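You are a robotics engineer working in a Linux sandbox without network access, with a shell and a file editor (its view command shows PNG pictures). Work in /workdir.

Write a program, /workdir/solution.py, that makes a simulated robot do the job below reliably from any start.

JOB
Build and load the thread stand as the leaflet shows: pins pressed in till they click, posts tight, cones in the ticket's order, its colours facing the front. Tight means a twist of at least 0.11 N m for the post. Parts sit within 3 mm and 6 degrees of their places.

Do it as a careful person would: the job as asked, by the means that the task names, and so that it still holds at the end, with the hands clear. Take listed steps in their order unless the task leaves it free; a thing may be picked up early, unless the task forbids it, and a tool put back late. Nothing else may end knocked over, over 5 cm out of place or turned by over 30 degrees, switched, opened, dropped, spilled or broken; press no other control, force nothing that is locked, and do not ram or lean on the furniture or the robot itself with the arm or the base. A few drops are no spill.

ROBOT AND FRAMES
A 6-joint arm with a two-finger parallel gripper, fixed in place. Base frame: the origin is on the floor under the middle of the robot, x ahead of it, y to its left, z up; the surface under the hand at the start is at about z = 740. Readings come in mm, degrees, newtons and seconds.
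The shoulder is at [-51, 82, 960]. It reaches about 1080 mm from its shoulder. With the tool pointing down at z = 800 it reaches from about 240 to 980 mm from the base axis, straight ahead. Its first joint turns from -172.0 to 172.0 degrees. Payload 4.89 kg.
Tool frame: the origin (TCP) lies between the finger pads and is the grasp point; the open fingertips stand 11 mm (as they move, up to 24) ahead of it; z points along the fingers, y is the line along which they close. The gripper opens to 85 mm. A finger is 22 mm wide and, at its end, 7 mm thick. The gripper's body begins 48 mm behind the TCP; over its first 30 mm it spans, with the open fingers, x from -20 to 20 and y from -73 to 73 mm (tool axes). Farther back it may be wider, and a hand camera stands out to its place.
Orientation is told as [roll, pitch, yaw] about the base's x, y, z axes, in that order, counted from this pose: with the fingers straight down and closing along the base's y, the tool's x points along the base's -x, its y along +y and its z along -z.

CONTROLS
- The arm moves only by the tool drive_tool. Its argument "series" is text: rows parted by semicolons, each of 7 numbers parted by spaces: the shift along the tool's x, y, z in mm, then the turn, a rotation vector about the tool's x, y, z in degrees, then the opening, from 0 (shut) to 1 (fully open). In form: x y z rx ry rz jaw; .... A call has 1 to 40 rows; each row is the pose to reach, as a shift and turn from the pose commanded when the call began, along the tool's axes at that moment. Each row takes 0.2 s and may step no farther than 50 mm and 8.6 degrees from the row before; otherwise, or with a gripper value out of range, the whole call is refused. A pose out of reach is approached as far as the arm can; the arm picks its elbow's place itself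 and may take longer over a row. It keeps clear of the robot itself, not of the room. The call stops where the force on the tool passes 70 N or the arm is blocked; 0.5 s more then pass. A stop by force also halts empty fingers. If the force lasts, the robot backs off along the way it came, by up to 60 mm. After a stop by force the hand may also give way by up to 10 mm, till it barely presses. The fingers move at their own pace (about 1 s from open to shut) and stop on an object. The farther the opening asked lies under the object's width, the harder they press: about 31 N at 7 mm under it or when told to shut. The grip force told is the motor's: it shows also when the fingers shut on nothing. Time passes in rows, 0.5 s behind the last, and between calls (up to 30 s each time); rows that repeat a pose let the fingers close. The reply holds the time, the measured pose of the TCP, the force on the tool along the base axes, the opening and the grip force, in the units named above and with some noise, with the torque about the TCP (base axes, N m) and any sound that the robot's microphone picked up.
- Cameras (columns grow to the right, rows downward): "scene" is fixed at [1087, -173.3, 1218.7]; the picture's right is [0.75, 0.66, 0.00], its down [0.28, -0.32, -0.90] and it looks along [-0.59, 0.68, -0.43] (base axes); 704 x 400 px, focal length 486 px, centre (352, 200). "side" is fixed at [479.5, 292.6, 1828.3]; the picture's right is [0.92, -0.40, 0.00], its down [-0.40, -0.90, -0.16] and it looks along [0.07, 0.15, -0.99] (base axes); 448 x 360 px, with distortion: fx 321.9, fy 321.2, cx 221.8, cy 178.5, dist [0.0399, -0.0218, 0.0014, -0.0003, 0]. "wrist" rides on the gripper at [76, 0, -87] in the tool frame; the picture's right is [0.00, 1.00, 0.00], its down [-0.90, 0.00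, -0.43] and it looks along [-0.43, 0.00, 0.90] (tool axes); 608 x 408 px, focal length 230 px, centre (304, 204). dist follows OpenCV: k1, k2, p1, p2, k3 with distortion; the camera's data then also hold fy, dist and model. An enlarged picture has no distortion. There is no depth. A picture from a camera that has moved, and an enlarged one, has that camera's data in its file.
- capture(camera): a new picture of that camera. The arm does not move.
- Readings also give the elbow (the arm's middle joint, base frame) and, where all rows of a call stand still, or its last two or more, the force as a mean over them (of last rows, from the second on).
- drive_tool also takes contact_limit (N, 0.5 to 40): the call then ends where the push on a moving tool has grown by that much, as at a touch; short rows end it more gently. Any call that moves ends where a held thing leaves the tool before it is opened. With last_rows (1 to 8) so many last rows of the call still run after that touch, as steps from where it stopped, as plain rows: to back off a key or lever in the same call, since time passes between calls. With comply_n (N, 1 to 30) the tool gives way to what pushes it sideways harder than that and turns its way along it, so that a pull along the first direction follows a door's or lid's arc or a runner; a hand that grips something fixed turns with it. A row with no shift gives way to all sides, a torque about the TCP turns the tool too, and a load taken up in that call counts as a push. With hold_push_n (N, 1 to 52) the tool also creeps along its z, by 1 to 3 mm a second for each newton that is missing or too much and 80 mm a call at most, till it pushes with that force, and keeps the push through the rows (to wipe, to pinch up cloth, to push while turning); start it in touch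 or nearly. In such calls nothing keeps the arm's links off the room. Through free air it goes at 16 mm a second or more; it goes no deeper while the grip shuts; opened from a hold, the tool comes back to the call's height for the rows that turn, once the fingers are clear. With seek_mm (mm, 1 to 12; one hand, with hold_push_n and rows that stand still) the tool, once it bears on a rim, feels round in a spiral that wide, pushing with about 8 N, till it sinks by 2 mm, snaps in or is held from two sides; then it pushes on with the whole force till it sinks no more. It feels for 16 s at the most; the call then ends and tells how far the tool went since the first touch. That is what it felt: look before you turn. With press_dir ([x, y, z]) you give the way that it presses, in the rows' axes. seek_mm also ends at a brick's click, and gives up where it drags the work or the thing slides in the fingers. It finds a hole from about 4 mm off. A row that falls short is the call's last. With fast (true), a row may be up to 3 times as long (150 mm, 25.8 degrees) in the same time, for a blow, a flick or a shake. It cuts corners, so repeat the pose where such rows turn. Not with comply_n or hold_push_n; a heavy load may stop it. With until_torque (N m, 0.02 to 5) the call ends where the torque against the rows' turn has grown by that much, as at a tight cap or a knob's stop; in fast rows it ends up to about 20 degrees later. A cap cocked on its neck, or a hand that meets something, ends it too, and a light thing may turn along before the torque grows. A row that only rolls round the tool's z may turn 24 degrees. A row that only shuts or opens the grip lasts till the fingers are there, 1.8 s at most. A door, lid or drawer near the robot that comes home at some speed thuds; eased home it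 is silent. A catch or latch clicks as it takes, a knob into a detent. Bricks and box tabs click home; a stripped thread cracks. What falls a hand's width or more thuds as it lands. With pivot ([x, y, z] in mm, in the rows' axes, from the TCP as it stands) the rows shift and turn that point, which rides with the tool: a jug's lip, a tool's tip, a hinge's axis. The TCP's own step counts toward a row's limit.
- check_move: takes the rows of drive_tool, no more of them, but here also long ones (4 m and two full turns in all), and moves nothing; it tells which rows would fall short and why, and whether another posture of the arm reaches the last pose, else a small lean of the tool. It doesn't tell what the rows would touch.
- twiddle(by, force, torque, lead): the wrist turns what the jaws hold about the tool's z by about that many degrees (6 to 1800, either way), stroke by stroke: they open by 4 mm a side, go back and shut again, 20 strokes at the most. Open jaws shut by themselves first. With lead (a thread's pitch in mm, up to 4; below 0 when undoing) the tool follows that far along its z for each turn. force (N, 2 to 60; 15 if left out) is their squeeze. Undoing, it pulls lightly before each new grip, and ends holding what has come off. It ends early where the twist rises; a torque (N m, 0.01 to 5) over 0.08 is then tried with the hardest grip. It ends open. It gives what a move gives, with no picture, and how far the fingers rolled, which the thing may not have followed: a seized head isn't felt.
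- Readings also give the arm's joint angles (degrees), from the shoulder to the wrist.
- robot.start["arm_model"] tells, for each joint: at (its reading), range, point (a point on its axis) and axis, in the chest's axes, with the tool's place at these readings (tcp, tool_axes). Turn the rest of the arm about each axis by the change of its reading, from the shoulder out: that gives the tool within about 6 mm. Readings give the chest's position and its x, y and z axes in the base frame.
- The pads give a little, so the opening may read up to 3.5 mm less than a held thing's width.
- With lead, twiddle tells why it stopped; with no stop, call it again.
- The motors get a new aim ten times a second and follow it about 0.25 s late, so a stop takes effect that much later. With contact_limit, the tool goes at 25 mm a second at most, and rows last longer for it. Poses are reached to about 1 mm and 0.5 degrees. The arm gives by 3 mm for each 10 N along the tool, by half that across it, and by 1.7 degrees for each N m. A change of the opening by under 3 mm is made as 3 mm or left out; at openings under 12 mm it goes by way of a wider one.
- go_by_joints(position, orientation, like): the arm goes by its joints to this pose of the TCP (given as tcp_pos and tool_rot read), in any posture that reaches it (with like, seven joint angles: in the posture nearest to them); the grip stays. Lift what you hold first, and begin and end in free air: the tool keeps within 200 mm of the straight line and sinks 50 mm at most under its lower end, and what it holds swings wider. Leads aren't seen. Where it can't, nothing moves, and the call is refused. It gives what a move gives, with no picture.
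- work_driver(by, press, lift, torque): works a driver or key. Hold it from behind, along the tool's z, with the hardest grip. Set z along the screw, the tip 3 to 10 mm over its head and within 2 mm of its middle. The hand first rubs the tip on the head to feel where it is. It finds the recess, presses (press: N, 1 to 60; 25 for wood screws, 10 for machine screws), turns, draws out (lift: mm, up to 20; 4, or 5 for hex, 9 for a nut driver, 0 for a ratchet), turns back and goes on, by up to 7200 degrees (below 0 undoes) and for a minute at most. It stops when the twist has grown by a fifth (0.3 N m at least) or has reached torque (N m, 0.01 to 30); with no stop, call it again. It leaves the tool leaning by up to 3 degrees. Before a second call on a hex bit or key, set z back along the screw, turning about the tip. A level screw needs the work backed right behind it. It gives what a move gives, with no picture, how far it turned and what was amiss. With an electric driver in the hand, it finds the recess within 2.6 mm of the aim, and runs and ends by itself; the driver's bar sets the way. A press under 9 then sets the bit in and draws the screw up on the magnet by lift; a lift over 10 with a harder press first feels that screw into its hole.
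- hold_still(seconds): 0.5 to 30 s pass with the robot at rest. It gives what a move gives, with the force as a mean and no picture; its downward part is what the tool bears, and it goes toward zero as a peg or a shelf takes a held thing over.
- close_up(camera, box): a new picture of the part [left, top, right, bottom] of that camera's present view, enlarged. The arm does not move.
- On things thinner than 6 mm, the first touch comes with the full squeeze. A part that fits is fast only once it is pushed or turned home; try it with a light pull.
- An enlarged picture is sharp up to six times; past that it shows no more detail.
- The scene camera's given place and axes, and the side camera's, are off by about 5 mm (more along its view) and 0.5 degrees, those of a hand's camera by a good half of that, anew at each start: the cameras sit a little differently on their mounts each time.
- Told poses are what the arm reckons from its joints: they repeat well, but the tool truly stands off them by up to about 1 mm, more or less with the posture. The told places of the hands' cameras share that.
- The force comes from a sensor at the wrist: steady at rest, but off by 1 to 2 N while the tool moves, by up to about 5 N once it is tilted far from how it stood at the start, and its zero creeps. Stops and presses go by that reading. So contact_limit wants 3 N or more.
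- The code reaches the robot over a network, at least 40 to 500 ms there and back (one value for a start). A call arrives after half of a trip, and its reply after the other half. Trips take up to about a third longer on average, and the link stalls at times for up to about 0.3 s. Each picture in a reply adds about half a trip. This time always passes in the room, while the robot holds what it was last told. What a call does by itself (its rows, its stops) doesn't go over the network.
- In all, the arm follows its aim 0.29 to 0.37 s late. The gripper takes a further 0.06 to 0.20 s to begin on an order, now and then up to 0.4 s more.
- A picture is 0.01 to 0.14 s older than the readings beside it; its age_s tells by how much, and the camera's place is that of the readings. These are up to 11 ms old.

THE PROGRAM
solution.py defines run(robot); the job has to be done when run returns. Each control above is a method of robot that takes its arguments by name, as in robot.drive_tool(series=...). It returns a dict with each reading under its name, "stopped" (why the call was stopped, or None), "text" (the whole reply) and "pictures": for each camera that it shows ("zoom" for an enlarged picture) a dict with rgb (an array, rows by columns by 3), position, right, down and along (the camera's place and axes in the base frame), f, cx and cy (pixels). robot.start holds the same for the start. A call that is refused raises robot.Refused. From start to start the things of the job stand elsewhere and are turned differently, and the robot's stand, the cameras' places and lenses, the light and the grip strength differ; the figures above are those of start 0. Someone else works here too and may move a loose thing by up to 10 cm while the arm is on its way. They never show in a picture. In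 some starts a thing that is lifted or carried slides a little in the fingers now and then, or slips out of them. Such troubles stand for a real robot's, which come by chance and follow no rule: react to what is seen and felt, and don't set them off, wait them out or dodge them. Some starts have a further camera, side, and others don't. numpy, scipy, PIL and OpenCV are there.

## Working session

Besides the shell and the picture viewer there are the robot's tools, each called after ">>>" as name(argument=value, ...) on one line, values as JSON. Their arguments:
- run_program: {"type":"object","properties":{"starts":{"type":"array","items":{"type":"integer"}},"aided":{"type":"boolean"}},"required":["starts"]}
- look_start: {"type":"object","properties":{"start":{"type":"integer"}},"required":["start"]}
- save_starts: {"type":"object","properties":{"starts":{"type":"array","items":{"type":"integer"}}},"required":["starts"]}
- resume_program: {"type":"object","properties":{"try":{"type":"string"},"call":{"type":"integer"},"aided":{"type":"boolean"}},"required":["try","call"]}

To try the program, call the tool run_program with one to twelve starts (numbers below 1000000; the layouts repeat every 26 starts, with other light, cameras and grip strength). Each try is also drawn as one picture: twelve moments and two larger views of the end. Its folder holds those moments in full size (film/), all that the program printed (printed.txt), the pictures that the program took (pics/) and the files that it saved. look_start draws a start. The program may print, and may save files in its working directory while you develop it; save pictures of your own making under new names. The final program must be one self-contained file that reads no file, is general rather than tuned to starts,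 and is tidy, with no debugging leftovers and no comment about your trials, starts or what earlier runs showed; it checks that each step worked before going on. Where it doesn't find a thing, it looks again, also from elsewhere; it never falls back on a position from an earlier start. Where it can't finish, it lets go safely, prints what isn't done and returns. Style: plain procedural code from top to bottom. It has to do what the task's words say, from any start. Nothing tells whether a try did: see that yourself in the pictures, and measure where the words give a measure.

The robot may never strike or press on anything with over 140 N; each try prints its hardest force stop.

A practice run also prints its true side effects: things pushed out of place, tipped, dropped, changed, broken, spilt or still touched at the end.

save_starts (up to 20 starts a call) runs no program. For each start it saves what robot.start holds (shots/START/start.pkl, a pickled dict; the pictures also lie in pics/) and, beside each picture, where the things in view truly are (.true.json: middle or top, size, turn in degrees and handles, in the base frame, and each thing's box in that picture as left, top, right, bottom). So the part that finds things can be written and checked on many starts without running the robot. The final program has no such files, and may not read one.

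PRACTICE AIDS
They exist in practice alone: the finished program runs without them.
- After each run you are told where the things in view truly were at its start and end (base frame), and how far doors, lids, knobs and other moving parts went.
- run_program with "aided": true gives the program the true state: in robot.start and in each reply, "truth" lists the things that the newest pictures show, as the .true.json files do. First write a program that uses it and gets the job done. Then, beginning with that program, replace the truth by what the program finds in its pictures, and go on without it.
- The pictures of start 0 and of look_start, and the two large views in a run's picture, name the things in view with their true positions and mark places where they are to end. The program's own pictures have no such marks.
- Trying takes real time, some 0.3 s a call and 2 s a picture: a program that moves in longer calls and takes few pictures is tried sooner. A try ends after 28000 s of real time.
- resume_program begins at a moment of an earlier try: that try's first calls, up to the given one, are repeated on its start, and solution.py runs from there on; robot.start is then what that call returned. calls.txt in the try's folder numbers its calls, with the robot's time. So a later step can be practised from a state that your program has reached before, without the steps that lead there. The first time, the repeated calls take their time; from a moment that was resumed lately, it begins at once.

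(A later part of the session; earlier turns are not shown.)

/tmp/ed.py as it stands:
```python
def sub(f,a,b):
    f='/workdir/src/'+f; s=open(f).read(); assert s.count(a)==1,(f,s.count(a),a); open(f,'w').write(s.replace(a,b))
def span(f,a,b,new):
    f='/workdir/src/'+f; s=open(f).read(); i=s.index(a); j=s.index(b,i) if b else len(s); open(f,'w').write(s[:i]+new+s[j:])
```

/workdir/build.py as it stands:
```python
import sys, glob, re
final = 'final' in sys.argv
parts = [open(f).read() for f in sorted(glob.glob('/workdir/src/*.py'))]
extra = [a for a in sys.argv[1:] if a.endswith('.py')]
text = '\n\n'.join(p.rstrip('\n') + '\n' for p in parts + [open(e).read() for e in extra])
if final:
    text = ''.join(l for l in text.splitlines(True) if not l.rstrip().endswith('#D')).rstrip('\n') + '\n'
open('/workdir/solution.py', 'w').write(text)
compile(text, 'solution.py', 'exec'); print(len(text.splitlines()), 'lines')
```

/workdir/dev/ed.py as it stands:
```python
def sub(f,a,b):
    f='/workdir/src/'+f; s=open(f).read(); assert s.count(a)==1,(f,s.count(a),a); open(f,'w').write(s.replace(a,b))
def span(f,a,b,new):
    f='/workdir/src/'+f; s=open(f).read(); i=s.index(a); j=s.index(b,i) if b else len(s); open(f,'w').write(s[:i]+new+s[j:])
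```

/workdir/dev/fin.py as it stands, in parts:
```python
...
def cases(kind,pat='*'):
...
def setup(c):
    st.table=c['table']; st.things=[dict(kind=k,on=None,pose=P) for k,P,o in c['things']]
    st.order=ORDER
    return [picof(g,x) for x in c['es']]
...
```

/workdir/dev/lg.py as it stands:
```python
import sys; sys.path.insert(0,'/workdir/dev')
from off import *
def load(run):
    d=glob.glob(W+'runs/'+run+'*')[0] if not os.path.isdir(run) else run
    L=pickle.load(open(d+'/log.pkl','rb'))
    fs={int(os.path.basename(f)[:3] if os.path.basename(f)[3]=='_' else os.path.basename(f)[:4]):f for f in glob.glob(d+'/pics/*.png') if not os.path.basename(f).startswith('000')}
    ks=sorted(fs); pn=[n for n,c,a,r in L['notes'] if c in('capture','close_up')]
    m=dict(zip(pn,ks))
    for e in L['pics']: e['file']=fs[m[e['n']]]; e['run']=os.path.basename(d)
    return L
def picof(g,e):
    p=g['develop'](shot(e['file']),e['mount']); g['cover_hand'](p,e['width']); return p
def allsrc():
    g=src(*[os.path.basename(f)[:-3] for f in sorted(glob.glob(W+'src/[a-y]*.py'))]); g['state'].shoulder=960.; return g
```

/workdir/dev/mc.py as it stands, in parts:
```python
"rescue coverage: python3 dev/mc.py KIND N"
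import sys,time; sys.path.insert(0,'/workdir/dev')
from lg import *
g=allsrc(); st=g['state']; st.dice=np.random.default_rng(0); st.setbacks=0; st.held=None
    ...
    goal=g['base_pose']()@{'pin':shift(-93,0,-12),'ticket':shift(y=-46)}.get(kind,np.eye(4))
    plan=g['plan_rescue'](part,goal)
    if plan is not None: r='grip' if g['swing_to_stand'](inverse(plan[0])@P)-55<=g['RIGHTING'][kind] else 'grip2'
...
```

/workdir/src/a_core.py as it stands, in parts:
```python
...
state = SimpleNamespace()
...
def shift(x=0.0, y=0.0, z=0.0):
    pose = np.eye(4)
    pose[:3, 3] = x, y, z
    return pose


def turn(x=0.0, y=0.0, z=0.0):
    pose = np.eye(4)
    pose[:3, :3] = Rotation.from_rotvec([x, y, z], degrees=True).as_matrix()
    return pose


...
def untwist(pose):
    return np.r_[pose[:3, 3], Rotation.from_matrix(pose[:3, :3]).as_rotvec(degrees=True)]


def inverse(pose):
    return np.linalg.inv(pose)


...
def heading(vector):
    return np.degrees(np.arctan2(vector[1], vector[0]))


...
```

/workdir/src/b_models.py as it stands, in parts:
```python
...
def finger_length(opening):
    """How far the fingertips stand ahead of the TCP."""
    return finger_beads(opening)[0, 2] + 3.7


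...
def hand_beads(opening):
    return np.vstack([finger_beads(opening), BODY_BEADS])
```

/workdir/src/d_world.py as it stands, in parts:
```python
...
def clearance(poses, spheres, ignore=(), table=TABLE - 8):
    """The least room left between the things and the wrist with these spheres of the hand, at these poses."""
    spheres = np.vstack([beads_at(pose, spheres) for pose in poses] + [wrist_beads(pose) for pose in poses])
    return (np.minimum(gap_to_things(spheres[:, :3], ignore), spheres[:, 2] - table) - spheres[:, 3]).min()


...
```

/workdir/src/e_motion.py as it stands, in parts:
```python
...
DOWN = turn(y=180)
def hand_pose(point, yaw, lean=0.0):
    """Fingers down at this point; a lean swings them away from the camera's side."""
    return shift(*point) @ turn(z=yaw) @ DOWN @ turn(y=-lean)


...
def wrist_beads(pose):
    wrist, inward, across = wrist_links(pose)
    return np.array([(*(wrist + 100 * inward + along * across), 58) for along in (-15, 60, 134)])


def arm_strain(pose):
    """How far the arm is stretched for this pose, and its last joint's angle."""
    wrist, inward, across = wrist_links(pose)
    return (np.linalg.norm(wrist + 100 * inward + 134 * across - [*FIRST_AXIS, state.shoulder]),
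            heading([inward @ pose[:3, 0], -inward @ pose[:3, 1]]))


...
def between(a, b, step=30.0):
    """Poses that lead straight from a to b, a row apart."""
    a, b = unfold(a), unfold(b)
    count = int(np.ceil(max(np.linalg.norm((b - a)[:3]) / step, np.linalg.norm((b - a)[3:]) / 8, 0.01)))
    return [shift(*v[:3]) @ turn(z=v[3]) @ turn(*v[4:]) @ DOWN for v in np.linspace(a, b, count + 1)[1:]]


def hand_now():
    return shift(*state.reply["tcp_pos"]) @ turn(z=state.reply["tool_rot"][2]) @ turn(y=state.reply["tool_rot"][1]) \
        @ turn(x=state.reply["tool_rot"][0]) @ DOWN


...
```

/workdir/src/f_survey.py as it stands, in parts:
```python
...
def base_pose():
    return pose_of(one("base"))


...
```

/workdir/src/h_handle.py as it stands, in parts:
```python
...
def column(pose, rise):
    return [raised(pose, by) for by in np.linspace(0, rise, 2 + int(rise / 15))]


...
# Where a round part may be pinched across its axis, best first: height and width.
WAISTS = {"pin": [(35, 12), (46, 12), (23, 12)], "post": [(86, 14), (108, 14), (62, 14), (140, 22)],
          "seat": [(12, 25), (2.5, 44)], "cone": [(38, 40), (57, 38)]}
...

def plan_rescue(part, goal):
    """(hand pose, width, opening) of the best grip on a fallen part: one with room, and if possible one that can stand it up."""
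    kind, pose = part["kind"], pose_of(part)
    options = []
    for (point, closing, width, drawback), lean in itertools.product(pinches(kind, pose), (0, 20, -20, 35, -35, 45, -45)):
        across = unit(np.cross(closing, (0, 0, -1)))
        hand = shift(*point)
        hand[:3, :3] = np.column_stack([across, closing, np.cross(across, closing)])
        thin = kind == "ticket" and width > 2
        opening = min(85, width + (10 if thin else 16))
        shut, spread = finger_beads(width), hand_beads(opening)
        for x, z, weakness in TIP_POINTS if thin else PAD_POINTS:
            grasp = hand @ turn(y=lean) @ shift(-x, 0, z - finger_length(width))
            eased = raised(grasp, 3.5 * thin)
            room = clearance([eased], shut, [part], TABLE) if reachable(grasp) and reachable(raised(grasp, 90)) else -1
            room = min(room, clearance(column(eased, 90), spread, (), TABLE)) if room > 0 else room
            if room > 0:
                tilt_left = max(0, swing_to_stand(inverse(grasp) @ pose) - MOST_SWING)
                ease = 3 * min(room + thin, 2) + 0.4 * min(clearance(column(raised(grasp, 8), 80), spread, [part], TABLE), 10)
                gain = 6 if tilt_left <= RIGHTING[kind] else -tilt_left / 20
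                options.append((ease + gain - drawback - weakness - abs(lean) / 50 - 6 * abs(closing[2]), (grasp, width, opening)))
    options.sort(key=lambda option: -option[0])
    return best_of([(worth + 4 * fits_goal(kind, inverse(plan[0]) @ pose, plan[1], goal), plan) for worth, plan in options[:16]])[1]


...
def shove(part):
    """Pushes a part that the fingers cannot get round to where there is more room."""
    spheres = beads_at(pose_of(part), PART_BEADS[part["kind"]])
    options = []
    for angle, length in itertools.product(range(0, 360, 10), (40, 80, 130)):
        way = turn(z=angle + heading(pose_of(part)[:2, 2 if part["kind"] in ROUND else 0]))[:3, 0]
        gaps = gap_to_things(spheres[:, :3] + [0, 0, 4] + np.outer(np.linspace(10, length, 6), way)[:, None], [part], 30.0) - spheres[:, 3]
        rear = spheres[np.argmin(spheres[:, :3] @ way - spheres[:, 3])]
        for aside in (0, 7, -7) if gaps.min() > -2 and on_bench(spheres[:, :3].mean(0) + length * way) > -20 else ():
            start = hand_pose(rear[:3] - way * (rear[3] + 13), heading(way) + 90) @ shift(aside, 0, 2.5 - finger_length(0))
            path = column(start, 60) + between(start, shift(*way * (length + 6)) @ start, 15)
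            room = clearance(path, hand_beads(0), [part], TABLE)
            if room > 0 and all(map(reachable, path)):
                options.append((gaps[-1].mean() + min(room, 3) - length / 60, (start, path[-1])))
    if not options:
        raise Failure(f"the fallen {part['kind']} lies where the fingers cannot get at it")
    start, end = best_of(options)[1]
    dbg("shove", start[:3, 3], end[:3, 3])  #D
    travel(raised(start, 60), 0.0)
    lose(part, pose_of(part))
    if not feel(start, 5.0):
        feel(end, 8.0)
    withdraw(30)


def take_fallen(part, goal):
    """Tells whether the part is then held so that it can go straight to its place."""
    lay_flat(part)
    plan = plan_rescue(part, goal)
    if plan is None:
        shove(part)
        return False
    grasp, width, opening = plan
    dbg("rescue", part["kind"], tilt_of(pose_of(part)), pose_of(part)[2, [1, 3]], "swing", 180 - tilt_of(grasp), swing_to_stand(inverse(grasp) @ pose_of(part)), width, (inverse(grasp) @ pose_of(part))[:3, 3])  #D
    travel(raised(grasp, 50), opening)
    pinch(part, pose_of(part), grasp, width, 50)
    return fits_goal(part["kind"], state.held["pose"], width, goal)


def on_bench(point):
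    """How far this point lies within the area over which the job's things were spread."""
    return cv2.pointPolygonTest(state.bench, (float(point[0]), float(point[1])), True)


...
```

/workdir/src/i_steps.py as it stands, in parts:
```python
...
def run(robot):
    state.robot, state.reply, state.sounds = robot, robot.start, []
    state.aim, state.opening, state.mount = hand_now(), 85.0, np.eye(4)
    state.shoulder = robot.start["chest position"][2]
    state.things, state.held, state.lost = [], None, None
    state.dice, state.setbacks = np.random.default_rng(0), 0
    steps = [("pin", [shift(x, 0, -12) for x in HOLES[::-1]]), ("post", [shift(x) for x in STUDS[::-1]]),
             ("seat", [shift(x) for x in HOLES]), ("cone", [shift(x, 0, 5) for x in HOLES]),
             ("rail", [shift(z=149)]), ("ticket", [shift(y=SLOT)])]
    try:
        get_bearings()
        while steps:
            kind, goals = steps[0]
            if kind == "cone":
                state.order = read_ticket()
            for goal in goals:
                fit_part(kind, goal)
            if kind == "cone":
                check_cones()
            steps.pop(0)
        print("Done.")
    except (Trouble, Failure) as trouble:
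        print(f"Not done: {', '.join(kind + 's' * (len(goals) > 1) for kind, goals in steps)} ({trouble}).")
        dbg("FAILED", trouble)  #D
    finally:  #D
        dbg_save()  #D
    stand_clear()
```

```bash
cd /workdir && cat > /tmp/e.py <<'E'
import sys; sys.path.insert(0,'/workdir/dev')
from ed import *
f='h_handle.py'
sub(f,'"pin": [(35, 12), (46, 12), (23, 12)]','"pin": [(35, 12), (46, 12), (23, 12), (54, 12)]')
sub(f,'def plan_rescue(part, goal):','def plan_rescue(part, goal, slack):')
sub(f,'opening = min(85, width + (10 if thin else 16))','opening = min(85, width + min(slack, 10 if thin else slack))')
sub(f,'plan = plan_rescue(part, goal)','plan = plan_rescue(part, goal, 16) or plan_rescue(part, goal, 8)')
sub(f,'(40, 80, 130)):','(20, 40, 80, 130)):')
sub(f,'''        for aside in (0, 7, -7) if gaps.min() > -2 and on_bench(spheres[:, :3].mean(0) + length * way) > -20 else ():
            start = hand_pose(rear[:3] - way * (rear[3] + 13), heading(way) + 90) @ shift(aside, 0, 2.5 - finger_length(0))
            path = column(start, 60) + between(start, shift(*way * (length + 6)) @ start, 15)
''','''        if gaps.min() < -2 or on_bench(spheres[:, :3].mean(0) + length * way) < -20:
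            continue
        for twisted, aside in itertools.product((90, -90, 0, 180), (0, 6, -6)):
            tips = rear[:3] - way * (rear[3] + (12 if twisted % 180 else 16)) + aside * np.cross(way, (0, 0, 1))
            start = hand_pose(tips, heading(way) + twisted) @ shift(z=2.5 - finger_length(0))
            path = column(start, 60) + between(start, shift(*way * (length + 5)) @ start, 15)
''')
E
python3 /tmp/e.py; sed -i "s/plan=g\['plan_rescue'\](part,goal)/plan=g['plan_rescue'](part,goal,16) or g['plan_rescue'](part,goal,8)/" dev/mc.py
cat > /tmp/t2.py <<'E'
import sys,time; sys.path.insert(0,'/workdir/dev')
from fin import *
c=[c for c in cases('pin','022_start59')][-1]; pics=setup(c); sc,P=g['best_pose'](pics,c['part'],c['where'],c['size'])
part=dict(kind='pin',on=None,pose=P); st.things.append(part); st.setbacks=1; st.held=None
st.bench=cv2.convexHull(np.array([t['pose'][:2,3] for t in st.things],np.float32)); g['lay_flat'](part)
goal=g['base_pose']()@g['shift'](93,0,-12)
for s in (16,8): print(s,g['plan_rescue'](part,goal,s))
g['dbg']=print
def stop(*a): raise SystemExit
g['travel']=stop; t0=time.time()
try: g['shove'](part)
finally: print(time.time()-t0)
E
export OMP_NUM_THREADS=1 OPENBLAS_NUM_THREADS=1; python3 /tmp/t2.py; (timeout 500 python3 dev/mc.py pin 100 & (timeout 200 python3 dev/mc.py ticket 60; timeout 300 python3 dev/mc.py rail 40); wait)
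```

```text
16 None
8 None
shove [627.68780114  63.80635482 768.3730258 ] [643.95604803 105.76281014 768.3730258 ]
3.3107986450195312
ticket {'grip2': 27, 'grip': 33} 0.6s each
rail {'shove': 1, 'grip2': 16, 'grip': 23} 2.1s each
pin {'grip': 77, 'grip2': 17, 'shove': 5, 'STUCK': 1} 3.5s each
```

```bash
cd /workdir; python3 build.py dev/x/drops.py
```

```text
1920 lines
```

>>> run_program(starts=[57,59,60,61,62,63], aided=true)

```text
start 57: the program ran to its end; ended at 1539 s after 520 calls; force stops 0; side effects: none; picture: runs/023_start57/film.png
truly, at the start (base frame, mm): cone seat middle [181.0, 588.0, 751.0], turned 87.0 degrees; embroidery cone middle [616.0, 102.0, 783.0], turned -63.0 degrees; cone seat middle [446.0, 791.0, 751.0], turned -121.0 degrees; embroidery cone middle [790.0, 233.0, 783.0], turned 155.0 degrees; cone seat middle [543.0, 623.0, 751.0], turned -151.0 degrees; embroidery cone middle [722.0, 187.0, 783.0], turned -33.0 degrees; cone seat middle [237.0, 481.0, 751.0], turned -58.0 degrees; embroidery cone middle [895.0, 202.0, 783.0], turned -66.0 degrees; guide rail middle [735.0, 439.0, 746.0], turned 137.0 degrees; colour ticket middle [576.0, 198.0, 772.0], turned -45.0 degrees; spool pin middle [306.0, 695.0, 788.0], turned -45.0 degrees; spool pin middle [341.0, 659.0, 788.0], turned -45.0 degrees; spool pin middle [376.0, 624.0, 788.0], turned -45.0 degrees; spool pin middle [412.0, 588.0, 788.0], turned -45.0 degrees; post middle [359.0, 726.0, 826.0], turned -45.0 degrees; post middle [443.0, 641.0, 826.0], turned -45.0 degrees
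truly, at the end (base frame, mm): cone seat middle [572.0, 404.0, 771.0], turned 87.0 degrees; embroidery cone middle [528.0, 448.0, 808.0], turned -123.0 degrees; cone seat middle [660.0, 316.0, 771.0], turned -151.0 degrees; embroidery cone middle [573.0, 404.0, 808.0], turned 110.0 degrees; cone seat middle [616.0, 360.0, 771.0], turned -151.0 degrees; embroidery cone middle [616.0, 360.0, 808.0], turned -92.0 degrees; cone seat middle [529.0, 448.0, 771.0], turned -88.0 degrees; embroidery cone middle [660.0, 316.0, 808.0], turned -6.0 degrees; guide rail middle [594.0, 381.0, 916.0], turned 135.0 degrees; colour ticket middle [561.0, 350.0, 784.0], turned -45.0 degrees; spool pin middle [529.0, 448.0, 783.0], turned -76.0 degrees; spool pin middle [572.0, 404.0, 783.0], turned -120.0 degrees; spool pin middle [616.0, 360.0, 783.0], turned -150.0 degrees; spool pin middle [660.0, 316.0, 783.0], turned -106.0 degrees; post middle [490.0, 487.0, 843.0], turned -44.0 degrees; post middle [698.0, 277.0, 843.0], turned -55.0 degrees
Trying again: the pin slipped out of the fingers
Trying again: the post slipped out of the fingers
Trying again: the ticket slipped out of the fingers
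Trying again: the arm was stopped: stopped in row 6: the held thing left the tool; the commanded pose is now the measured one
Done.

start 59: the program ran to its end; ended at 2078 s after 812 calls; force stops 0; side effects: none; picture: runs/023_start59/film.png
truly, at the start (base frame, mm): cone seat middle [200.0, 440.0, 751.0], turned 50.0 degrees; embroidery cone middle [825.0, -58.0, 783.0], turned -50.0 degrees; cone seat middle [518.0, 198.0, 751.0], turned -143.0 degrees; embroidery cone middle [851.0, 177.0, 783.0], turned 22.0 degrees; cone seat middle [375.0, 303.0, 751.0], turned 13.0 degrees; embroidery cone middle [669.0, 37.0, 783.0], turned 51.0 degrees; cone seat middle [450.0, 250.0, 751.0], turned 27.0 degrees; embroidery cone middle [769.0, 40.0, 783.0], turned -21.0 degrees; guide rail middle [695.0, 327.0, 746.0], turned -47.0 degrees; colour ticket middle [574.0, 95.0, 772.0], turned -51.0 degrees; spool pin middle [388.0, 598.0, 788.0], turned -72.0 degrees; spool pin middle [404.0, 550.0, 788.0], turned -72.0 degrees; spool pin middle [419.0, 502.0, 788.0], turned -72.0 degrees; spool pin middle [434.0, 455.0, 788.0], turned -72.0 degrees; post middle [450.0, 602.0, 826.0], turned -72.0 degrees; post middle [487.0, 487.0, 826.0], turned -72.0 degrees
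truly, at the end (base frame, mm): cone seat middle [608.0, 298.0, 771.0], turned 50.0 degrees; embroidery cone middle [565.0, 341.0, 808.0], turned -111.0 degrees; cone seat middle [695.0, 209.0, 771.0], turned -177.0 degrees; embroidery cone middle [608.0, 297.0, 808.0], turned -23.0 degrees; cone seat middle [564.0, 341.0, 771.0], turned -1.0 degrees; embroidery cone middle [652.0, 253.0, 808.0], turned 6.0 degrees; cone seat middle [652.0, 253.0, 771.0], turned 12.0 degrees; embroidery cone middle [696.0, 209.0, 808.0], turned 39.0 degrees; guide rail middle [629.0, 276.0, 916.0], turned 135.0 degrees; colour ticket middle [757.0, 21.0, 741.0], turned 51.0 degrees; spool pin middle [564.0, 341.0, 783.0], turned -91.0 degrees; spool pin middle [608.0, 298.0, 783.0], turned -106.0 degrees; spool pin middle [651.0, 254.0, 783.0], turned -135.0 degrees; spool pin middle [695.0, 210.0, 783.0], turned -61.0 degrees; post middle [525.0, 380.0, 843.0], turned -71.0 degrees; post middle [734.0, 171.0, 843.0], turned -73.0 degrees
Trying again: the pin slipped out of the fingers
Trying again: the post slipped out of the fingers
Trying again: the seat is not where it was seen
Trying again: the rail met something on its way down
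Trying again: the ticket slipped out of the fingers
Trying again: the fingers did not close on the ticket
Trying again: the fingers did not close on the ticket
Not done: ticket (the ticket could not be put in its place).

start 60: the program ran to its end; ended at 1486 s after 611 calls; force stops 0; side effects: none; picture: runs/023_start60/film.png
truly, at the start (base frame, mm): cone seat middle [413.0, 601.0, 751.0], turned -37.0 degrees; embroidery cone middle [683.0, 197.0, 783.0], turned -31.0 degrees; cone seat middle [429.0, 449.0, 751.0], turned -17.0 degrees; embroidery cone middle [835.0, 345.0, 783.0], turned -47.0 degrees; cone seat middle [283.0, 732.0, 751.0], turned -80.0 degrees; embroidery cone middle [766.0, 286.0, 783.0], turned -34.0 degrees; cone seat middle [296.0, 574.0, 751.0], turned -48.0 degrees; embroidery cone middle [903.0, 234.0, 783.0], turned -158.0 degrees; guide rail middle [774.0, 527.0, 746.0], turned 132.0 degrees; colour ticket middle [601.0, 294.0, 772.0], turned -46.0 degrees; spool pin middle [399.0, 831.0, 788.0], turned -73.0 degrees; spool pin middle [414.0, 783.0, 788.0], turned -73.0 degrees; spool pin middle [429.0, 736.0, 788.0], turned -73.0 degrees; spool pin middle [444.0, 688.0, 788.0], turned -73.0 degrees; post middle [461.0, 835.0, 826.0], turned -73.0 degrees; post middle [497.0, 720.0, 826.0], turned -73.0 degrees
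truly, at the end (base frame, mm): cone seat middle [652.0, 466.0, 771.0], turned -37.0 degrees; embroidery cone middle [565.0, 553.0, 808.0], turned -89.0 degrees; cone seat middle [564.0, 553.0, 771.0], turned -59.0 degrees; embroidery cone middle [608.0, 510.0, 808.0], turned -93.0 degrees; cone seat middle [695.0, 422.0, 771.0], turned -99.0 degrees; embroidery cone middle [651.0, 466.0, 808.0], turned 41.0 degrees; cone seat middle [607.0, 510.0, 771.0], turned -48.0 degrees; embroidery cone middle [695.0, 422.0, 808.0], turned -84.0 degrees; guide rail middle [629.0, 488.0, 916.0], turned 135.0 degrees; colour ticket middle [598.0, 456.0, 784.0], turned -45.0 degrees; spool pin middle [564.0, 553.0, 783.0], turned -67.0 degrees; spool pin middle [607.0, 510.0, 783.0], turned -120.0 degrees; spool pin middle [651.0, 466.0, 783.0], turned -135.0 degrees; spool pin middle [695.0, 422.0, 783.0], turned -105.0 degrees; post middle [525.0, 593.0, 843.0], turned -71.0 degrees; post middle [734.0, 383.0, 843.0], turned -179.0 degrees
Trying again: the pin slipped out of the fingers
Trying again: the post slipped out of the fingers
Trying again: the seat is not where it was seen
Trying again: the cone slipped out of the fingers
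Trying again: the ticket slipped out of the fingers
Trying again: the ticket slipped out of the fingers
Trying again: the ticket slipped out of the fingers
Done.

start 61: the program ran to its end; ended at 1561 s after 625 calls; force stops 1, the hardest at 70 N; side effects: none; picture: runs/023_start61/film.png
truly, at the start (base frame, mm): cone seat middle [213.0, 622.0, 751.0], turned -162.0 degrees; embroidery cone middle [690.0, 48.0, 783.0], turned -35.0 degrees; cone seat middle [512.0, 694.0, 751.0], turned 55.0 degrees; embroidery cone middle [895.0, 247.0, 783.0], turned -16.0 degrees; cone seat middle [466.0, 337.0, 751.0], turned 91.0 degrees; embroidery cone middle [586.0, 103.0, 783.0], turned -55.0 degrees; cone seat middle [471.0, 232.0, 751.0], turned 144.0 degrees; embroidery cone middle [833.0, 117.0, 783.0], turned -33.0 degrees; guide rail middle [762.0, 422.0, 746.0], turned -51.0 degrees; colour ticket middle [575.0, 234.0, 772.0], turned -23.0 degrees; spool pin middle [349.0, 585.0, 788.0], turned -33.0 degrees; spool pin middle [391.0, 558.0, 788.0], turned -33.0 degrees; spool pin middle [433.0, 531.0, 788.0], turned -33.0 degrees; spool pin middle [475.0, 504.0, 788.0], turned -33.0 degrees; post middle [394.0, 628.0, 826.0], turned -33.0 degrees; post middle [495.0, 563.0, 826.0], turned -33.0 degrees
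truly, at the end (base frame, mm): cone seat middle [651.0, 325.0, 771.0], turned -162.0 degrees; embroidery cone middle [563.0, 412.0, 808.0], turned -112.0 degrees; cone seat middle [694.0, 280.0, 771.0], turned 40.0 degrees; embroidery cone middle [606.0, 367.0, 808.0], turned -77.0 degrees; cone seat middle [607.0, 368.0, 771.0], turned 90.0 degrees; embroidery cone middle [651.0, 324.0, 808.0], turned -11.0 degrees; cone seat middle [563.0, 412.0, 771.0], turned -170.0 degrees; embroidery cone middle [694.0, 280.0, 808.0], turned 10.0 degrees; guide rail middle [629.0, 347.0, 916.0], turned 135.0 degrees; colour ticket middle [598.0, 316.0, 784.0], turned -45.0 degrees; spool pin middle [608.0, 369.0, 783.0], turned -76.0 degrees; spool pin middle [695.0, 281.0, 783.0], turned 44.0 degrees; spool pin middle [651.0, 325.0, 783.0], turned 30.0 degrees; spool pin middle [564.0, 413.0, 783.0], turned 0.0 degrees; post middle [734.0, 242.0, 843.0], turned -28.0 degrees; post middle [525.0, 452.0, 843.0], turned -27.0 degrees
Trying again: the rail slipped out of the fingers
Trying again: the rail slipped out of the fingers
Trying again: the ticket slipped out of the fingers
Trying again: the ticket slipped out of the fingers
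Trying again: the fingers did not close on the ticket
Trying again: the arm was stopped: stopped in row 6: the held thing left the tool; the commanded pose is now the measured one
Done.

start 62: the program ran to its end; ended at 2204 s after 915 calls; force stops 0; side effects: none; picture: runs/023_start62/film.png
truly, at the start (base frame, mm): cone seat middle [196.0, 476.0, 751.0], turned 130.0 degrees; embroidery cone middle [613.0, 29.0, 783.0], turned -56.0 degrees; cone seat middle [278.0, 377.0, 751.0], turned 149.0 degrees; embroidery cone middle [795.0, 175.0, 783.0], turned -47.0 degrees; cone seat middle [271.0, 678.0, 751.0], turned -123.0 degrees; embroidery cone middle [684.0, 86.0, 783.0], turned -91.0 degrees; cone seat middle [443.0, 174.0, 751.0], turned -61.0 degrees; embroidery cone middle [790.0, 33.0, 783.0], turned -38.0 degrees; guide rail middle [756.0, 323.0, 746.0], turned 135.0 degrees; colour ticket middle [565.0, 203.0, 772.0], turned -44.0 degrees; spool pin middle [389.0, 632.0, 788.0], turned -45.0 degrees; spool pin middle [425.0, 596.0, 788.0], turned -45.0 degrees; spool pin middle [460.0, 561.0, 788.0], turned -45.0 degrees; spool pin middle [496.0, 526.0, 788.0], turned -45.0 degrees; post middle [442.0, 664.0, 826.0], turned -45.0 degrees; post middle [527.0, 579.0, 826.0], turned -45.0 degrees
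truly, at the end (base frame, mm): cone seat middle [615.0, 289.0, 771.0], turned 145.0 degrees; embroidery cone middle [529.0, 377.0, 808.0], turned -118.0 degrees; cone seat middle [572.0, 333.0, 771.0], turned 148.0 degrees; embroidery cone middle [572.0, 334.0, 808.0], turned -93.0 degrees; cone seat middle [660.0, 246.0, 771.0], turned -93.0 degrees; embroidery cone middle [615.0, 290.0, 808.0], turned -51.0 degrees; cone seat middle [528.0, 377.0, 771.0], turned -88.0 degrees; embroidery cone middle [660.0, 246.0, 808.0], turned 22.0 degrees; guide rail middle [593.0, 311.0, 916.0], turned -45.0 degrees; colour ticket middle [550.0, 239.0, 753.0], turned -43.0 degrees; spool pin middle [528.0, 377.0, 783.0], turned -75.0 degrees; spool pin middle [572.0, 334.0, 783.0], turned -120.0 degrees; spool pin middle [616.0, 290.0, 783.0], turned 30.0 degrees; spool pin middle [660.0, 246.0, 783.0], turned 28.0 degrees; post middle [488.0, 416.0, 843.0], turned -40.0 degrees; post middle [699.0, 208.0, 843.0], turned 148.0 degrees
Trying again: the pin slipped out of the fingers
Trying again: the fingers did not close on the pin
Trying again: the post slipped out of the fingers
Trying again: the cone slipped out of the fingers
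Trying again: the rail slipped out of the fingers
Trying again: the ticket slipped out of the fingers
Trying again: the fingers did not close on the ticket
Trying again: the fingers did not close on the ticket
Trying again: the fingers did not close on the ticket
Trying again: the fingers did not close on the ticket
Trying again: the fingers did not close on the ticket
Trying again: the fingers did not close on the ticket
Trying again: the fingers met something on the way to the ticket
Trying again: the fingers did not close on the ticket
Trying again: the fingers met something on the way to the ticket
Trying again: the fingers met something on the way to the ticket
Trying again: the fingers did not close on the ticket
Not done: ticket (the ticket could not be put in its place).

start 63: the program ran to its end; ended at 1333 s after 492 calls; force stops 0; side effects: none; picture: runs/023_start63/film.png
truly, at the start (base frame, mm): cone seat middle [276.0, 591.0, 751.0], turned -17.0 degrees; embroidery cone middle [707.0, 111.0, 783.0], turned -151.0 degrees; cone seat middle [159.0, 762.0, 751.0], turned -122.0 degrees; embroidery cone middle [859.0, 374.0, 783.0], turned -52.0 degrees; cone seat middle [360.0, 484.0, 751.0], turned 167.0 degrees; embroidery cone middle [690.0, 237.0, 783.0], turned -31.0 degrees; cone seat middle [200.0, 661.0, 751.0], turned 5.0 degrees; embroidery cone middle [939.0, 310.0, 783.0], turned 38.0 degrees; guide rail middle [663.0, 497.0, 746.0], turned -48.0 degrees; colour ticket middle [600.0, 287.0, 772.0], turned -35.0 degrees; spool pin middle [334.0, 779.0, 788.0], turned -32.0 degrees; spool pin middle [376.0, 752.0, 788.0], turned -32.0 degrees; spool pin middle [418.0, 725.0, 788.0], turned -32.0 degrees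; spool pin middle [461.0, 698.0, 788.0], turned -32.0 degrees; post middle [379.0, 821.0, 826.0], turned -32.0 degrees; post middle [480.0, 757.0, 826.0], turned -32.0 degrees
truly, at the end (base frame, mm): cone seat middle [572.0, 473.0, 771.0], turned -17.0 degrees; embroidery cone middle [528.0, 518.0, 808.0], turned 150.0 degrees; cone seat middle [660.0, 386.0, 771.0], turned -137.0 degrees; embroidery cone middle [573.0, 473.0, 808.0], turned -22.0 degrees; cone seat middle [529.0, 518.0, 771.0], turned 138.0 degrees; embroidery cone middle [616.0, 430.0, 808.0], turned 14.0 degrees; cone seat middle [616.0, 430.0, 771.0], turned 5.0 degrees; embroidery cone middle [659.0, 386.0, 808.0], turned -52.0 degrees; guide rail middle [594.0, 453.0, 916.0], turned -45.0 degrees; colour ticket middle [562.0, 419.0, 784.0], turned -45.0 degrees; spool pin middle [528.0, 518.0, 783.0], turned -76.0 degrees; spool pin middle [572.0, 474.0, 783.0], turned 45.0 degrees; spool pin middle [616.0, 430.0, 783.0], turned 31.0 degrees; spool pin middle [660.0, 386.0, 783.0], turned 1.0 degrees; post middle [489.0, 557.0, 843.0], turned -27.0 degrees; post middle [698.0, 347.0, 843.0], turned -28.0 degrees
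Trying again: the pin slipped out of the fingers
Trying again: the ticket slipped out of the fingers
Done.
```

```bash
cd /workdir; f() { echo == $1; awk "/===== $2/{f=1} f" runs/023_start$1/dbg.txt | grep -v -E '\] (base|found)|^\[[0-9]+\] ticket [0-9-]' | sed 's/stopped in row/row/; s/as far along as the tool got//' | cut -c1-170 | head -$3; }; f 57 ticket 30; f 59 rail 75
```

```text
== 57
[424] ===== ticket 0.0
[427] grasp ticket 18.0 (np.float64(-45.335554243425264), 0)
[430] locate ticket 0.72 [-0.6, 1.04] e[-1.3, 0.8, 0.0]t0/0
[433] width 2.0 36.6 [-0.9, 0.3, 0.6]
[436] FORCED DROP ticket [529.6, 285.1, 852.0]
[436] TROUBLE the ticket slipped out of the fingers
[458] rescue ticket 79.15 [0.98, 741.44] swing 35.0 44.15 60 [15.58, 0.0, 43.13]
[463] width 60.0 42.6 [-1.2, 0.6, 1.6]
[464] set down ticket False 70.0 67.0 25.95 [289.97, 56.06, 43.42]
[469]     drive_tool row 20.. [] [838.3, 216.0, 794.7] [-1.1, 0.8, 0.8] 60.0
[469] touch -8.72
[493] rescue ticket 90.0 [-1.0, 741.0] swing 45.0 45.0 60 [-1.01, 0.0, 25.79]
[497] width 60.0 42.6 [-1.1, 0.4, 3.5]
[504]     drive_tool row 19.. [] [543.7, 332.6, 790.1] [-1.0, 1.0, 1.7] 60.0
[504] ticket slid -1.82
[509]     drive_tool row 4:.. [] [546.3, 334.9, 786.1] [-1.8, 0.7, 1.3] 60.0
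[513]     drive_tool row 6:..pose is now the measured one [] [547.2, 335.9, 799.6] [-1.4, 1.1, 0.7] 66.4
[515] TROUBLE the arm was stopped: row 6: the held thing left the tool; the commanded pose is now the measured one
== 59
[377] ===== rail 0.0
[380] grasp rail 11.14 (np.float64(312.52041675337875), 7)
[383] locate rail 0.52 [0.41, 0.44] e[0.7, -0.3, 0.0]t0/0
[386] width 22.0 39.8 [0.3, -0.1, 0.0]
[387] place rail 10.5 89.99
[393]     drive_tool row 9:.. [] [631.8, 274.3, 946.8] [-0.3, -0.8, -0.6] 22.0
[393] touch 12.1 [-1.63, -0.61] [-0.3, -0.8, -0.6]
[393] TROUBLE the rail met something on its way down
[393] set down rail False 7.1 67.0 0.0 [-232.23, -129.41, 5.7]
[398]     drive_tool row 18.. [] [374.9, 348.7, 765.5] [0.2, 0.2, 0.3] 22.0
[398] touch -0.2
[422] upright 0.79 740.17 e[-0.0, -0.3, 0.2]t0/0
[422] grasp rail 17.62 (np.float64(-60.0954967724983), 0)
[425] locate rail 0.7 [0.29, -0.13] e[0.3, -0.4, 0.2]t0/0
[428] width 22.0 39.3 [0.0, -0.8, 0.3]
[429] place rail 10.5 -90.01
[435]     drive_tool row 9:.. [] [628.9, 276.5, 946.2] [-1.2, 1.1, -1.7] 22.0
[435] touch 11.27 [1.15, 0.09] [-1.2, 1.1, -1.7]
[440]     drive_tool row 16.. [] [629.9, 275.4, 946.1] [-0.2, -0.5, 0.6] 0.0
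[440] pat rail 1.19
[441] ===== ticket 0.0
[444] grasp ticket 18.07 (np.float64(128.72489219484825), 0)
[447] locate ticket 0.8 [0.93, -0.05] e[1.7, -1.2, 0.0]t0/0
[450] width 2.0 33.5 [-0.1, -0.5, 0.2]
[456] FORCED DROP ticket [576.7, 221.8, 851.6]
[458] TROUBLE the ticket slipped out of the fingers
[480] rescue ticket 90.0 [1.0, 741.0] swing 0.0 90.0 60 [26.5, -0.0, 17.3]
[484] width 45.2 4.0 [-1.3, -0.7, 11.9]
[486] TROUBLE the fingers did not close on the ticket
[508] rescue ticket 90.0 [1.0, 741.0] swing 0.0 90.0 60 [26.5, 0.0, 17.3]
[512]     drive_tool row 1:..pose is now the measured one [] [564.4, 224.3, 763.5] [-1.9, -1.0, 3.6] 48.4
[512] width 48.4 0.1 [-1.9, -1.0, 3.6]
[514] TROUBLE the fingers did not close on the ticket
[536] rescue ticket 90.0 [1.0, 741.0] swing 20.0 70.0 60 [24.33, 0.0, 29.61]
[541] width 60.0 39.6 [-1.3, -1.3, 7.1]
[542] set down ticket False 70.0 67.0 0.02 [268.37, -109.13, 43.42]
[547]     drive_tool row 20.. [] [742.3, 8.3, 796.0] [0.4, -0.6, 5.6] 60.0
[547] touch -7.42
[571] rescue ticket 90.0 [1.0, 741.0] swing 45.0 45.0 60 [-15.96, 0.0, 42.76]
[575] width 60.0 39.3 [-0.5, -1.6, 7.2]
[576] set down ticket False 70.0 67.0 25.1 [267.84, -114.3, 9.42]
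[580]     drive_tool row 18.. [] [737.9, 5.1, 769.7] [0.6, -1.5, 3.3] 60.0
[580] touch 0.28
[605] rescue ticket 90.0 [-1.0, 741.0] swing 35.0 55.0 60 [-12.62, 0.0, 32.79]
[610] width 60.0 39.6 [-4.2, -0.1, 3.5]
[611] set down ticket False 35.3 67.0 90.0 [264.92, -90.46, 0.8]
[615]     drive_tool row 17.. [] [752.7, 24.3, 762.3] [0.3, 1.5, -0.2] 60.0
[615] touch 1.5
[639] rescue ticket 90.0 [-1.0, 741.0] swing 45.0 45.0 60 [-15.96, 0.0, 42.76]
[643] width 60.0 39.4 [0.2, 2.0, 3.3]
[644] set down ticket False 45.0 67.0 90.0 [-305.44, -137.25, 0.0]
[647]     drive_tool row 17.. [] [316.9, 394.9, 761.6] [0.6, 1.8, 0.9] 60.0
[647] touch 1.6
[671] rescue ticket 90.0 [-1.0, 741.0] swing 35.0 55.0 60 [-12.62, -0.0, 32.79]
[675] width 60.0 39.8 [-1.9, 0.4, 6.1]
[676] set down ticket False 35.0 67.0 90.0 [-295.08, -128.64, 0.4]
[679]     drive_tool row 17.. [] [330.3, 393.8, 762.3] [0.1, 2.0, 0.2] 60.0
[679] touch 1.9
[703] rescue ticket 90.0 [-1.0, 741.0] swing 35.0 55.0 60 [-19.99, 0.0, 37.95]
[707] width 60.0 39.9 [-1.1, 2.1, 3.7]
[708] set down ticket False 35.1 67.0 90.0 [-264.04, -151.23, 0.5]
[711]     drive_tool row 17.. [] [336.0, 355.6, 762.1] [0.3, 2.0, 0.2] 60.0
[711] touch 1.6
[735] rescue ticket 90.0 [-1.0, 741.0] swing 35.0 55.0 60 [12.62, -0.0, 32.79]
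[739] width 60.0 40.2 [-0.7, 1.6, 3.7]
[740] set down ticket False 35.0 67.0 90.0 [-349.56, -104.83, 0.7]
[743]     drive_tool row 18.. [] [309.0, 449.3, 762.5] [-2.2, -0.1, -0.3] 60.0
[743] touch 1.8
[767] rescue ticket 90.0 [-1.0, 741.0] swing 35.0 55.0 60 [19.99, -0.0, 37.95]
[771] width 60.0 39.9 [-2.2, 0.5, 4.7]
[772] set down ticket False 35.0 67.0 90.0 [-362.62, -115.91, 0.1]
[775]     drive_tool row 17.. [] [291.6, 450.8, 762.4] [1.0, 1.2, 1.2] 60.0
[775] touch 2.3
[799] rescue ticket 90.0 [-1.0, 741.0] swing 45.0 45.0 60 [-15.96, 0.0, 42.76]
[803] width 60.0 39.7 [-0.1, 2.6, 5.2]
```

```bash
cd /workdir && f() { echo == $1; awk "/===== $2/{f=1} f" runs/023_start$1/dbg.txt | grep -v -E '\] (base|grasp|locate|place)|^\[[0-9]+\] ticket [0-9-]|drive_tool stopped.*as far' | awk '/found/{l=$1" "$2" "$4; next} {if (l!="" && $0 ~ /rescue|upright/) print l; l=""; print}' | sed 's/stopped in row/row/; s/as far along as the tool got//' | cut -c1-150 | head -$3; }; f 60 ticket 30; f 61 rail 50; f 62 ticket 40
```

```text
== 60
[463] ===== ticket 0.0
[472] width 1.9 33.0 [0.8, -0.9, 1.5]
[475]     drive_tool row 4:..pose is now the measured one [] [571.9, 367.7, 851.9] [0.6, -1.3, 1.3] 0.0
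[475] TROUBLE the ticket slipped out of the fingers
[497] found 1.19e[0.7,
[497] rescue ticket 101.51 [-0.98, 751.13] swing 0.64 101.51 60 [44.78, 0.0, 10.12]
[501] width 59.5 39.4 [0.9, -1.3, 2.9]
[502]     drive_tool row 3:..pose is now the measured one [] [633.6, 345.0, 789.3] [0.5, -1.1, 1.5] 29.4
[502] TROUBLE the ticket slipped out of the fingers
[524] found 1.18e[0.4,
[524] rescue ticket 101.03 [-0.98, 751.42] swing 0.27 101.03 60 [25.83, -0.0, 10.41]
[528] width 60.2 40.0 [0.6, -1.5, 2.3]
[529] set down ticket False 11.13 67.0 90.0 [-290.04, -110.51, -2.31]
[530] FORCED DROP ticket [511.3, 444.8, 812.4]
[530] TROUBLE the ticket slipped out of the fingers
[552] found 1.19e[-0.1,
[552] rescue ticket 90.0 [-1.0, 741.0] swing 20.0 110.0 60 [43.33, 0.0, 4.99]
[556] width 60.2 39.4 [-0.6, -1.3, 5.6]
[557] set down ticket False 19.8 67.0 90.0 [-305.2, -111.34, 1.3]
[560] touch 0.7
[584] found 1.16e[-0.1,
[584] rescue ticket 90.0 [-1.0, 741.0] swing 45.0 45.0 60 [9.59, 0.0, 36.39]
[588] width 60.2 39.6 [1.2, -2.5, 5.9]
[594] ticket slid -0.97
== 61
[331] ===== rail 0.0
[340] width 21.9 37.9 [0.5, -0.5, 1.2]
[342]     drive_tool row 7:..pose is now the measured one ['heard: thud'] [762.3, 423.3, 934.2] [0.7, -0.1, -0.1] 0.0
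[342] TROUBLE the rail slipped out of the fingers
[364] found 1.08e[1.0,
[364] rescue rail 179.84 [0.0, 751.95] swing 35.0 145.0 22 [-3.86, 0.0, 16.33]
[368] width 21.9 37.3 [0.5, 0.2, 0.7]
[369] FORCED DROP rail [727.5, 389.9, 797.6]
[369] TROUBLE the rail slipped out of the fingers
[391] found 0.99e[4.9,
[391] rescue rail 179.81 [-0.0, 752.11] swing 20.0 160.01 22 [-5.25, 0.0, 15.61]
[395] width 21.9 38.5 [-0.1, 0.4, 1.8]
[396] set down rail False 70.0 27.97 108.57 [131.47, -190.61, 20.89]
[400] touch -4.99
[401]     drive_tool row 1:..pose is now the measured one [] [587.8, 120.0, 776.6] [-1.6, 2.7, 2.8] 31.3
[424] found 1.08e[0.4,
[424] rescue rail 179.63 [-0.01, 752.34] swing 35.0 145.1 22 [3.87, -0.0, 16.32]
[428] width 21.9 37.5 [0.1, 0.9, 0.9]
[429] set down rail False 70.0 67.0 75.1 [-270.32, -119.47, 138.12]
[432] touch 3.28
[435]     drive_tool None..None ['heard: thud'] [327.9, 460.7, 1049.9] [2.3, -2.0, -4.1] 44.0
[456] found 1.00e[1.2,
[456] upright 0.73 739.9 e[1.1, 1.0, -0.1]t0/0
[462] width 21.9 37.2 [0.8, 0.2, 1.5]
[468] touch 1.0 [-0.08, -0.44] [1.0, -1.2, 0.6]
[470] ===== ticket 0.0
[479] width 2.0 31.7 [0.3, -0.7, 1.1]
[485] FORCED DROP ticket [576.5, 293.6, 851.5]
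[487] TROUBLE the ticket slipped out of the fingers
[509] found 1.02e[0.4,
[509] rescue ticket 60.57 [-0.87, 740.53] swing 20.0 80.57 60 [26.01, -0.0, 23.2]
[513] width 60.0 38.2 [0.7, -0.6, 0.6]
[514] set down ticket False 9.53 67.0 90.0 [192.41, -144.81, 0.02]
[517] touch 1.18
[541] found 1.18e[0.4,
[541] rescue ticket 90.0 [-1.0, 741.0] swing 45.0 45.0 60 [15.96, -0.0, 42.76]
[545] width 60.0 38.0 [1.2, 1.7, 6.8]
[548]     drive_tool row 14..pose is now the measured one [] [559.5, 276.2, 862.9] [1.2, 0.4, -1.7] 13.9
[548] TROUBLE the ticket slipped out of the fingers
[570] found 0.60e[7.5,
[570] rescue ticket 89.42 [0.71, 761.56] swing 20.01 90.0 48 [-9.5, 24.0, 19.7]
[574] width 37.2 2.2 [-5.6, -1.6, 8.6]
[576] TROUBLE the fingers did not close on the ticket
[598] found 1.01e[-0.0,
[598] rescue ticket 43.64 [-0.69, 740.29] swing 0.04 43.64 60 [-1.22, 0.0, 25.99]
[602] width 60.0 37.2 [0.9, -0.1, 0.8]
[609] ticket slid -1.44
[618]     drive_tool row 6:..pose is now the measured one [] [584.1, 300.7, 800.7] [1.5, -0.1, -2.4] 65.6
[620] TROUBLE the arm was stopped: row 6: the held thing left the tool; the commanded pose is now the measured one
== 62
[592] ===== ticket 0.0
[601] width 2.2 23.5 [0.1, 0.0, -0.1]
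[607] FORCED DROP ticket [540.0, 257.4, 852.1]
[609] TROUBLE the ticket slipped out of the fingers
[631] found 1.08e[-0.2,
[631] rescue ticket 88.44 [0.93, 752.01] swing 22.22 88.32 60 [-26.48, 0.0, 18.36]
[635] width 46.1 1.7 [-1.4, -1.0, 6.7]
[637] TROUBLE the fingers did not close on the ticket
[659] found 1.05e[0.2,
[659] rescue ticket 89.49 [0.93, 752.67] swing 22.06 89.45 60 [-45.5, 0.0, 17.65]
[663] width 46.4 5.7 [-2.8, 0.4, 8.2]
[665] TROUBLE the fingers did not close on the ticket
[687] found 1.04e[-0.7,
[687] rescue ticket 89.01 [0.92, 752.81] swing 23.53 88.92 60 [-26.49, -0.0, 17.98]
[691] width 49.0 2.3 [-1.5, 0.4, 6.5]
[693] TROUBLE the fingers did not close on the ticket
[715] found 1.02e[-0.5,
[715] rescue ticket 88.04 [0.92, 752.55] swing 23.46 87.86 60 [-26.47, 0.0, 18.65]
[719] width 45.4 3.6 [-3.2, -0.3, 10.1]
[721] TROUBLE the fingers did not close on the ticket
[743] found 1.04e[-0.7,
[743] rescue ticket 89.41 [0.92, 752.49] swing 23.33 89.36 60 [-45.5, 0.0, 17.71]
[747] width 48.2 1.9 [-1.1, -0.4, 7.0]
[749] TROUBLE the fingers did not close on the ticket
[771] found 1.03e[-0.2,
[771] rescue ticket 89.55 [0.92, 752.43] swing 22.97 89.51 60 [-26.5, 0.0, 17.61]
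[775] width 50.0 0.2 [-1.5, 0.2, 5.4]
[777] TROUBLE the fingers did not close on the ticket
[799] found 1.04e[-0.9,
[799] rescue ticket 89.83 [0.91, 752.75] swing 30.79 109.82 60 [34.9, -0.0, 8.15]
[803] TROUBLE the fingers met something on the way to the ticket
[825] found 1.03e[-0.9,
[825] rescue ticket 89.72 [0.92, 753.23] swing 23.58 89.69 60 [-17.5, -0.0, 17.45]
[829] width 48.2 0.0 [-1.0, 0.1, 3.8]
[831] TROUBLE the fingers did not close on the ticket
[853] found 1.01e[-0.1,
[853] rescue ticket 89.18 [0.91, 753.18] swing 24.91 89.1 60 [-17.5, 0.0, 17.72]
[857] TROUBLE the fingers met something on the way to the ticket
[879] found 1.02e[-0.2,
[879] rescue ticket 89.88 [0.91, 752.79] swing 30.98 109.87 60 [-34.89, -0.0, 8.12]
```

```bash
cd /workdir && cat > /tmp/t3.py <<'E'
import sys,time; sys.path.insert(0,'/workdir/dev')
from fin import *
globals().update({k:v for k,v in g.items() if not k.startswith('_') and k not in('sys','load')})
for run in ('023_start59','023_start62','023_start60','023_start63'):
    L=load(run); e=L['pics'][-1]; st.things=[dict(kind=k,on=None,pose=P) for k,P,o in e['things'] if k!='ticket']; st.setbacks=0
    goal=base_pose()@shift(y=-46); print(run,goal[:3,3].round())
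    for sw in (55,45,35,25):
      for side in (1,-1):
        hand=goal@shift(z=36)@turn(x=sw)@turn(z=90*side)@DOWN@shift(z=-16)
        path=column(hand,20)
        print('  ',sw,side,np.round(arm_strain(hand)),round(clearance(path,hand_beads(68))),round(clearance(path,hand_beads(68),table=0)),'wrist z',wrist_beads(hand)[:,2].round())
E
python3 /tmp/t3.py
```

```text
023_start59 [597. 243. 760.]
   55 1 [312. -35.] 14 14 wrist z [877. 877. 877.]
   55 -1 [312. 145.] 14 14 wrist z [877. 877. 877.]
   45 1 [321. -38.] 15 15 wrist z [923. 923. 923.]
   45 -1 [321. 142.] 15 15 wrist z [923. 923. 923.]
   35 1 [344. -39.] 16 16 wrist z [963. 963. 963.]
   35 -1 [344. 141.] 16 16 wrist z [963. 963. 963.]
   25 1 [378. -38.] 15 15 wrist z [997. 997. 997.]
   25 -1 [378. 142.] -2 -2 wrist z [997. 997. 997.]
023_start62 [561. 279. 760.]
   55 1 [292. -31.] 14 14 wrist z [873. 873. 873.]
   55 -1 [292. 149.] 14 14 wrist z [873. 873. 873.]
   45 1 [300. -33.] 15 15 wrist z [919. 919. 919.]
   45 -1 [300. 147.] 15 15 wrist z [919. 919. 919.]
   35 1 [324. -34.] 16 16 wrist z [960. 960. 960.]
   35 -1 [324. 146.] 16 16 wrist z [960. 960. 960.]
   25 1 [358. -34.] 15 15 wrist z [995. 995. 995.]
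   25 -1 [358. 146.] -2 -2 wrist z [995. 995. 995.]
023_start60 [597. 455. 760.]
   55 1 [425. -13.] 14 14 wrist z [864. 864. 864.]
   55 -1 [425. 167.] 14 14 wrist z [864. 864. 864.]
   45 1 [434. -15.] 15 15 wrist z [910. 910. 910.]
   45 -1 [434. 165.] 15 15 wrist z [910. 910. 910.]
   35 1 [457. -17.] 16 16 wrist z [952. 952. 952.]
   35 -1 [457. 163.] 16 16 wrist z [952. 952. 952.]
   25 1 [489. -17.] 15 15 wrist z [989. 989. 989.]
   25 -1 [489. 163.] -2 -2 wrist z [989. 989. 989.]
023_start63 [561. 420. 760.]
   55 1 [374. -15.] 14 14 wrist z [865. 865. 865.]
   55 -1 [374. 165.] 14 14 wrist z [865. 865. 865.]
   45 1 [382. -17.] 15 15 wrist z [911. 911. 911.]
   45 -1 [382. 163.] 15 15 wrist z [911. 911. 911.]
   35 1 [405. -18.] 16 16 wrist z [953. 953. 953.]
   35 -1 [405. 162.] 16 16 wrist z [953. 953. 953.]
   25 1 [438. -18.] 15 15 wrist z [990. 990. 990.]
   25 -1 [438. 162.] -2 -2 wrist z [990. 990. 990.]
```

```bash
cd /workdir && cat > dev/x/exp4.py <<'E'
def run(robot):
    state.robot, state.reply, state.sounds = robot, robot.start, []
    state.aim, state.opening, state.mount = hand_now(), 85.0, np.eye(4)
    state.shoulder = robot.start["chest position"][2]
    state.things, state.held, state.lost = [], None, None
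    for xy in ((561, 279), (500, 220), (597, 170), (450, 330)):
        for sw in (55, 45):
            for back in (0, 70, 120):
                hand = shift(*xy, 760) @ turn(z=-45) @ shift(y=-back, z=36 + 30 * (back > 0)) @ turn(x=sw) @ turn(z=90) @ DOWN @ shift(z=-16)
                rows = [np.r_[untwist(inverse(state.aim) @ p), 1] for p in between(state.aim, hand)]
                t = robot.check_move(series="; ".join(" ".join(f"{v:.3f}" for v in row) for row in rows))["text"]
                print(xy, sw, back, np.round(arm_strain(hand)), len(rows), t[:110].replace("\n", " "))
E
python3 build.py dev/x/exp4.py
```

```text
1903 lines
```

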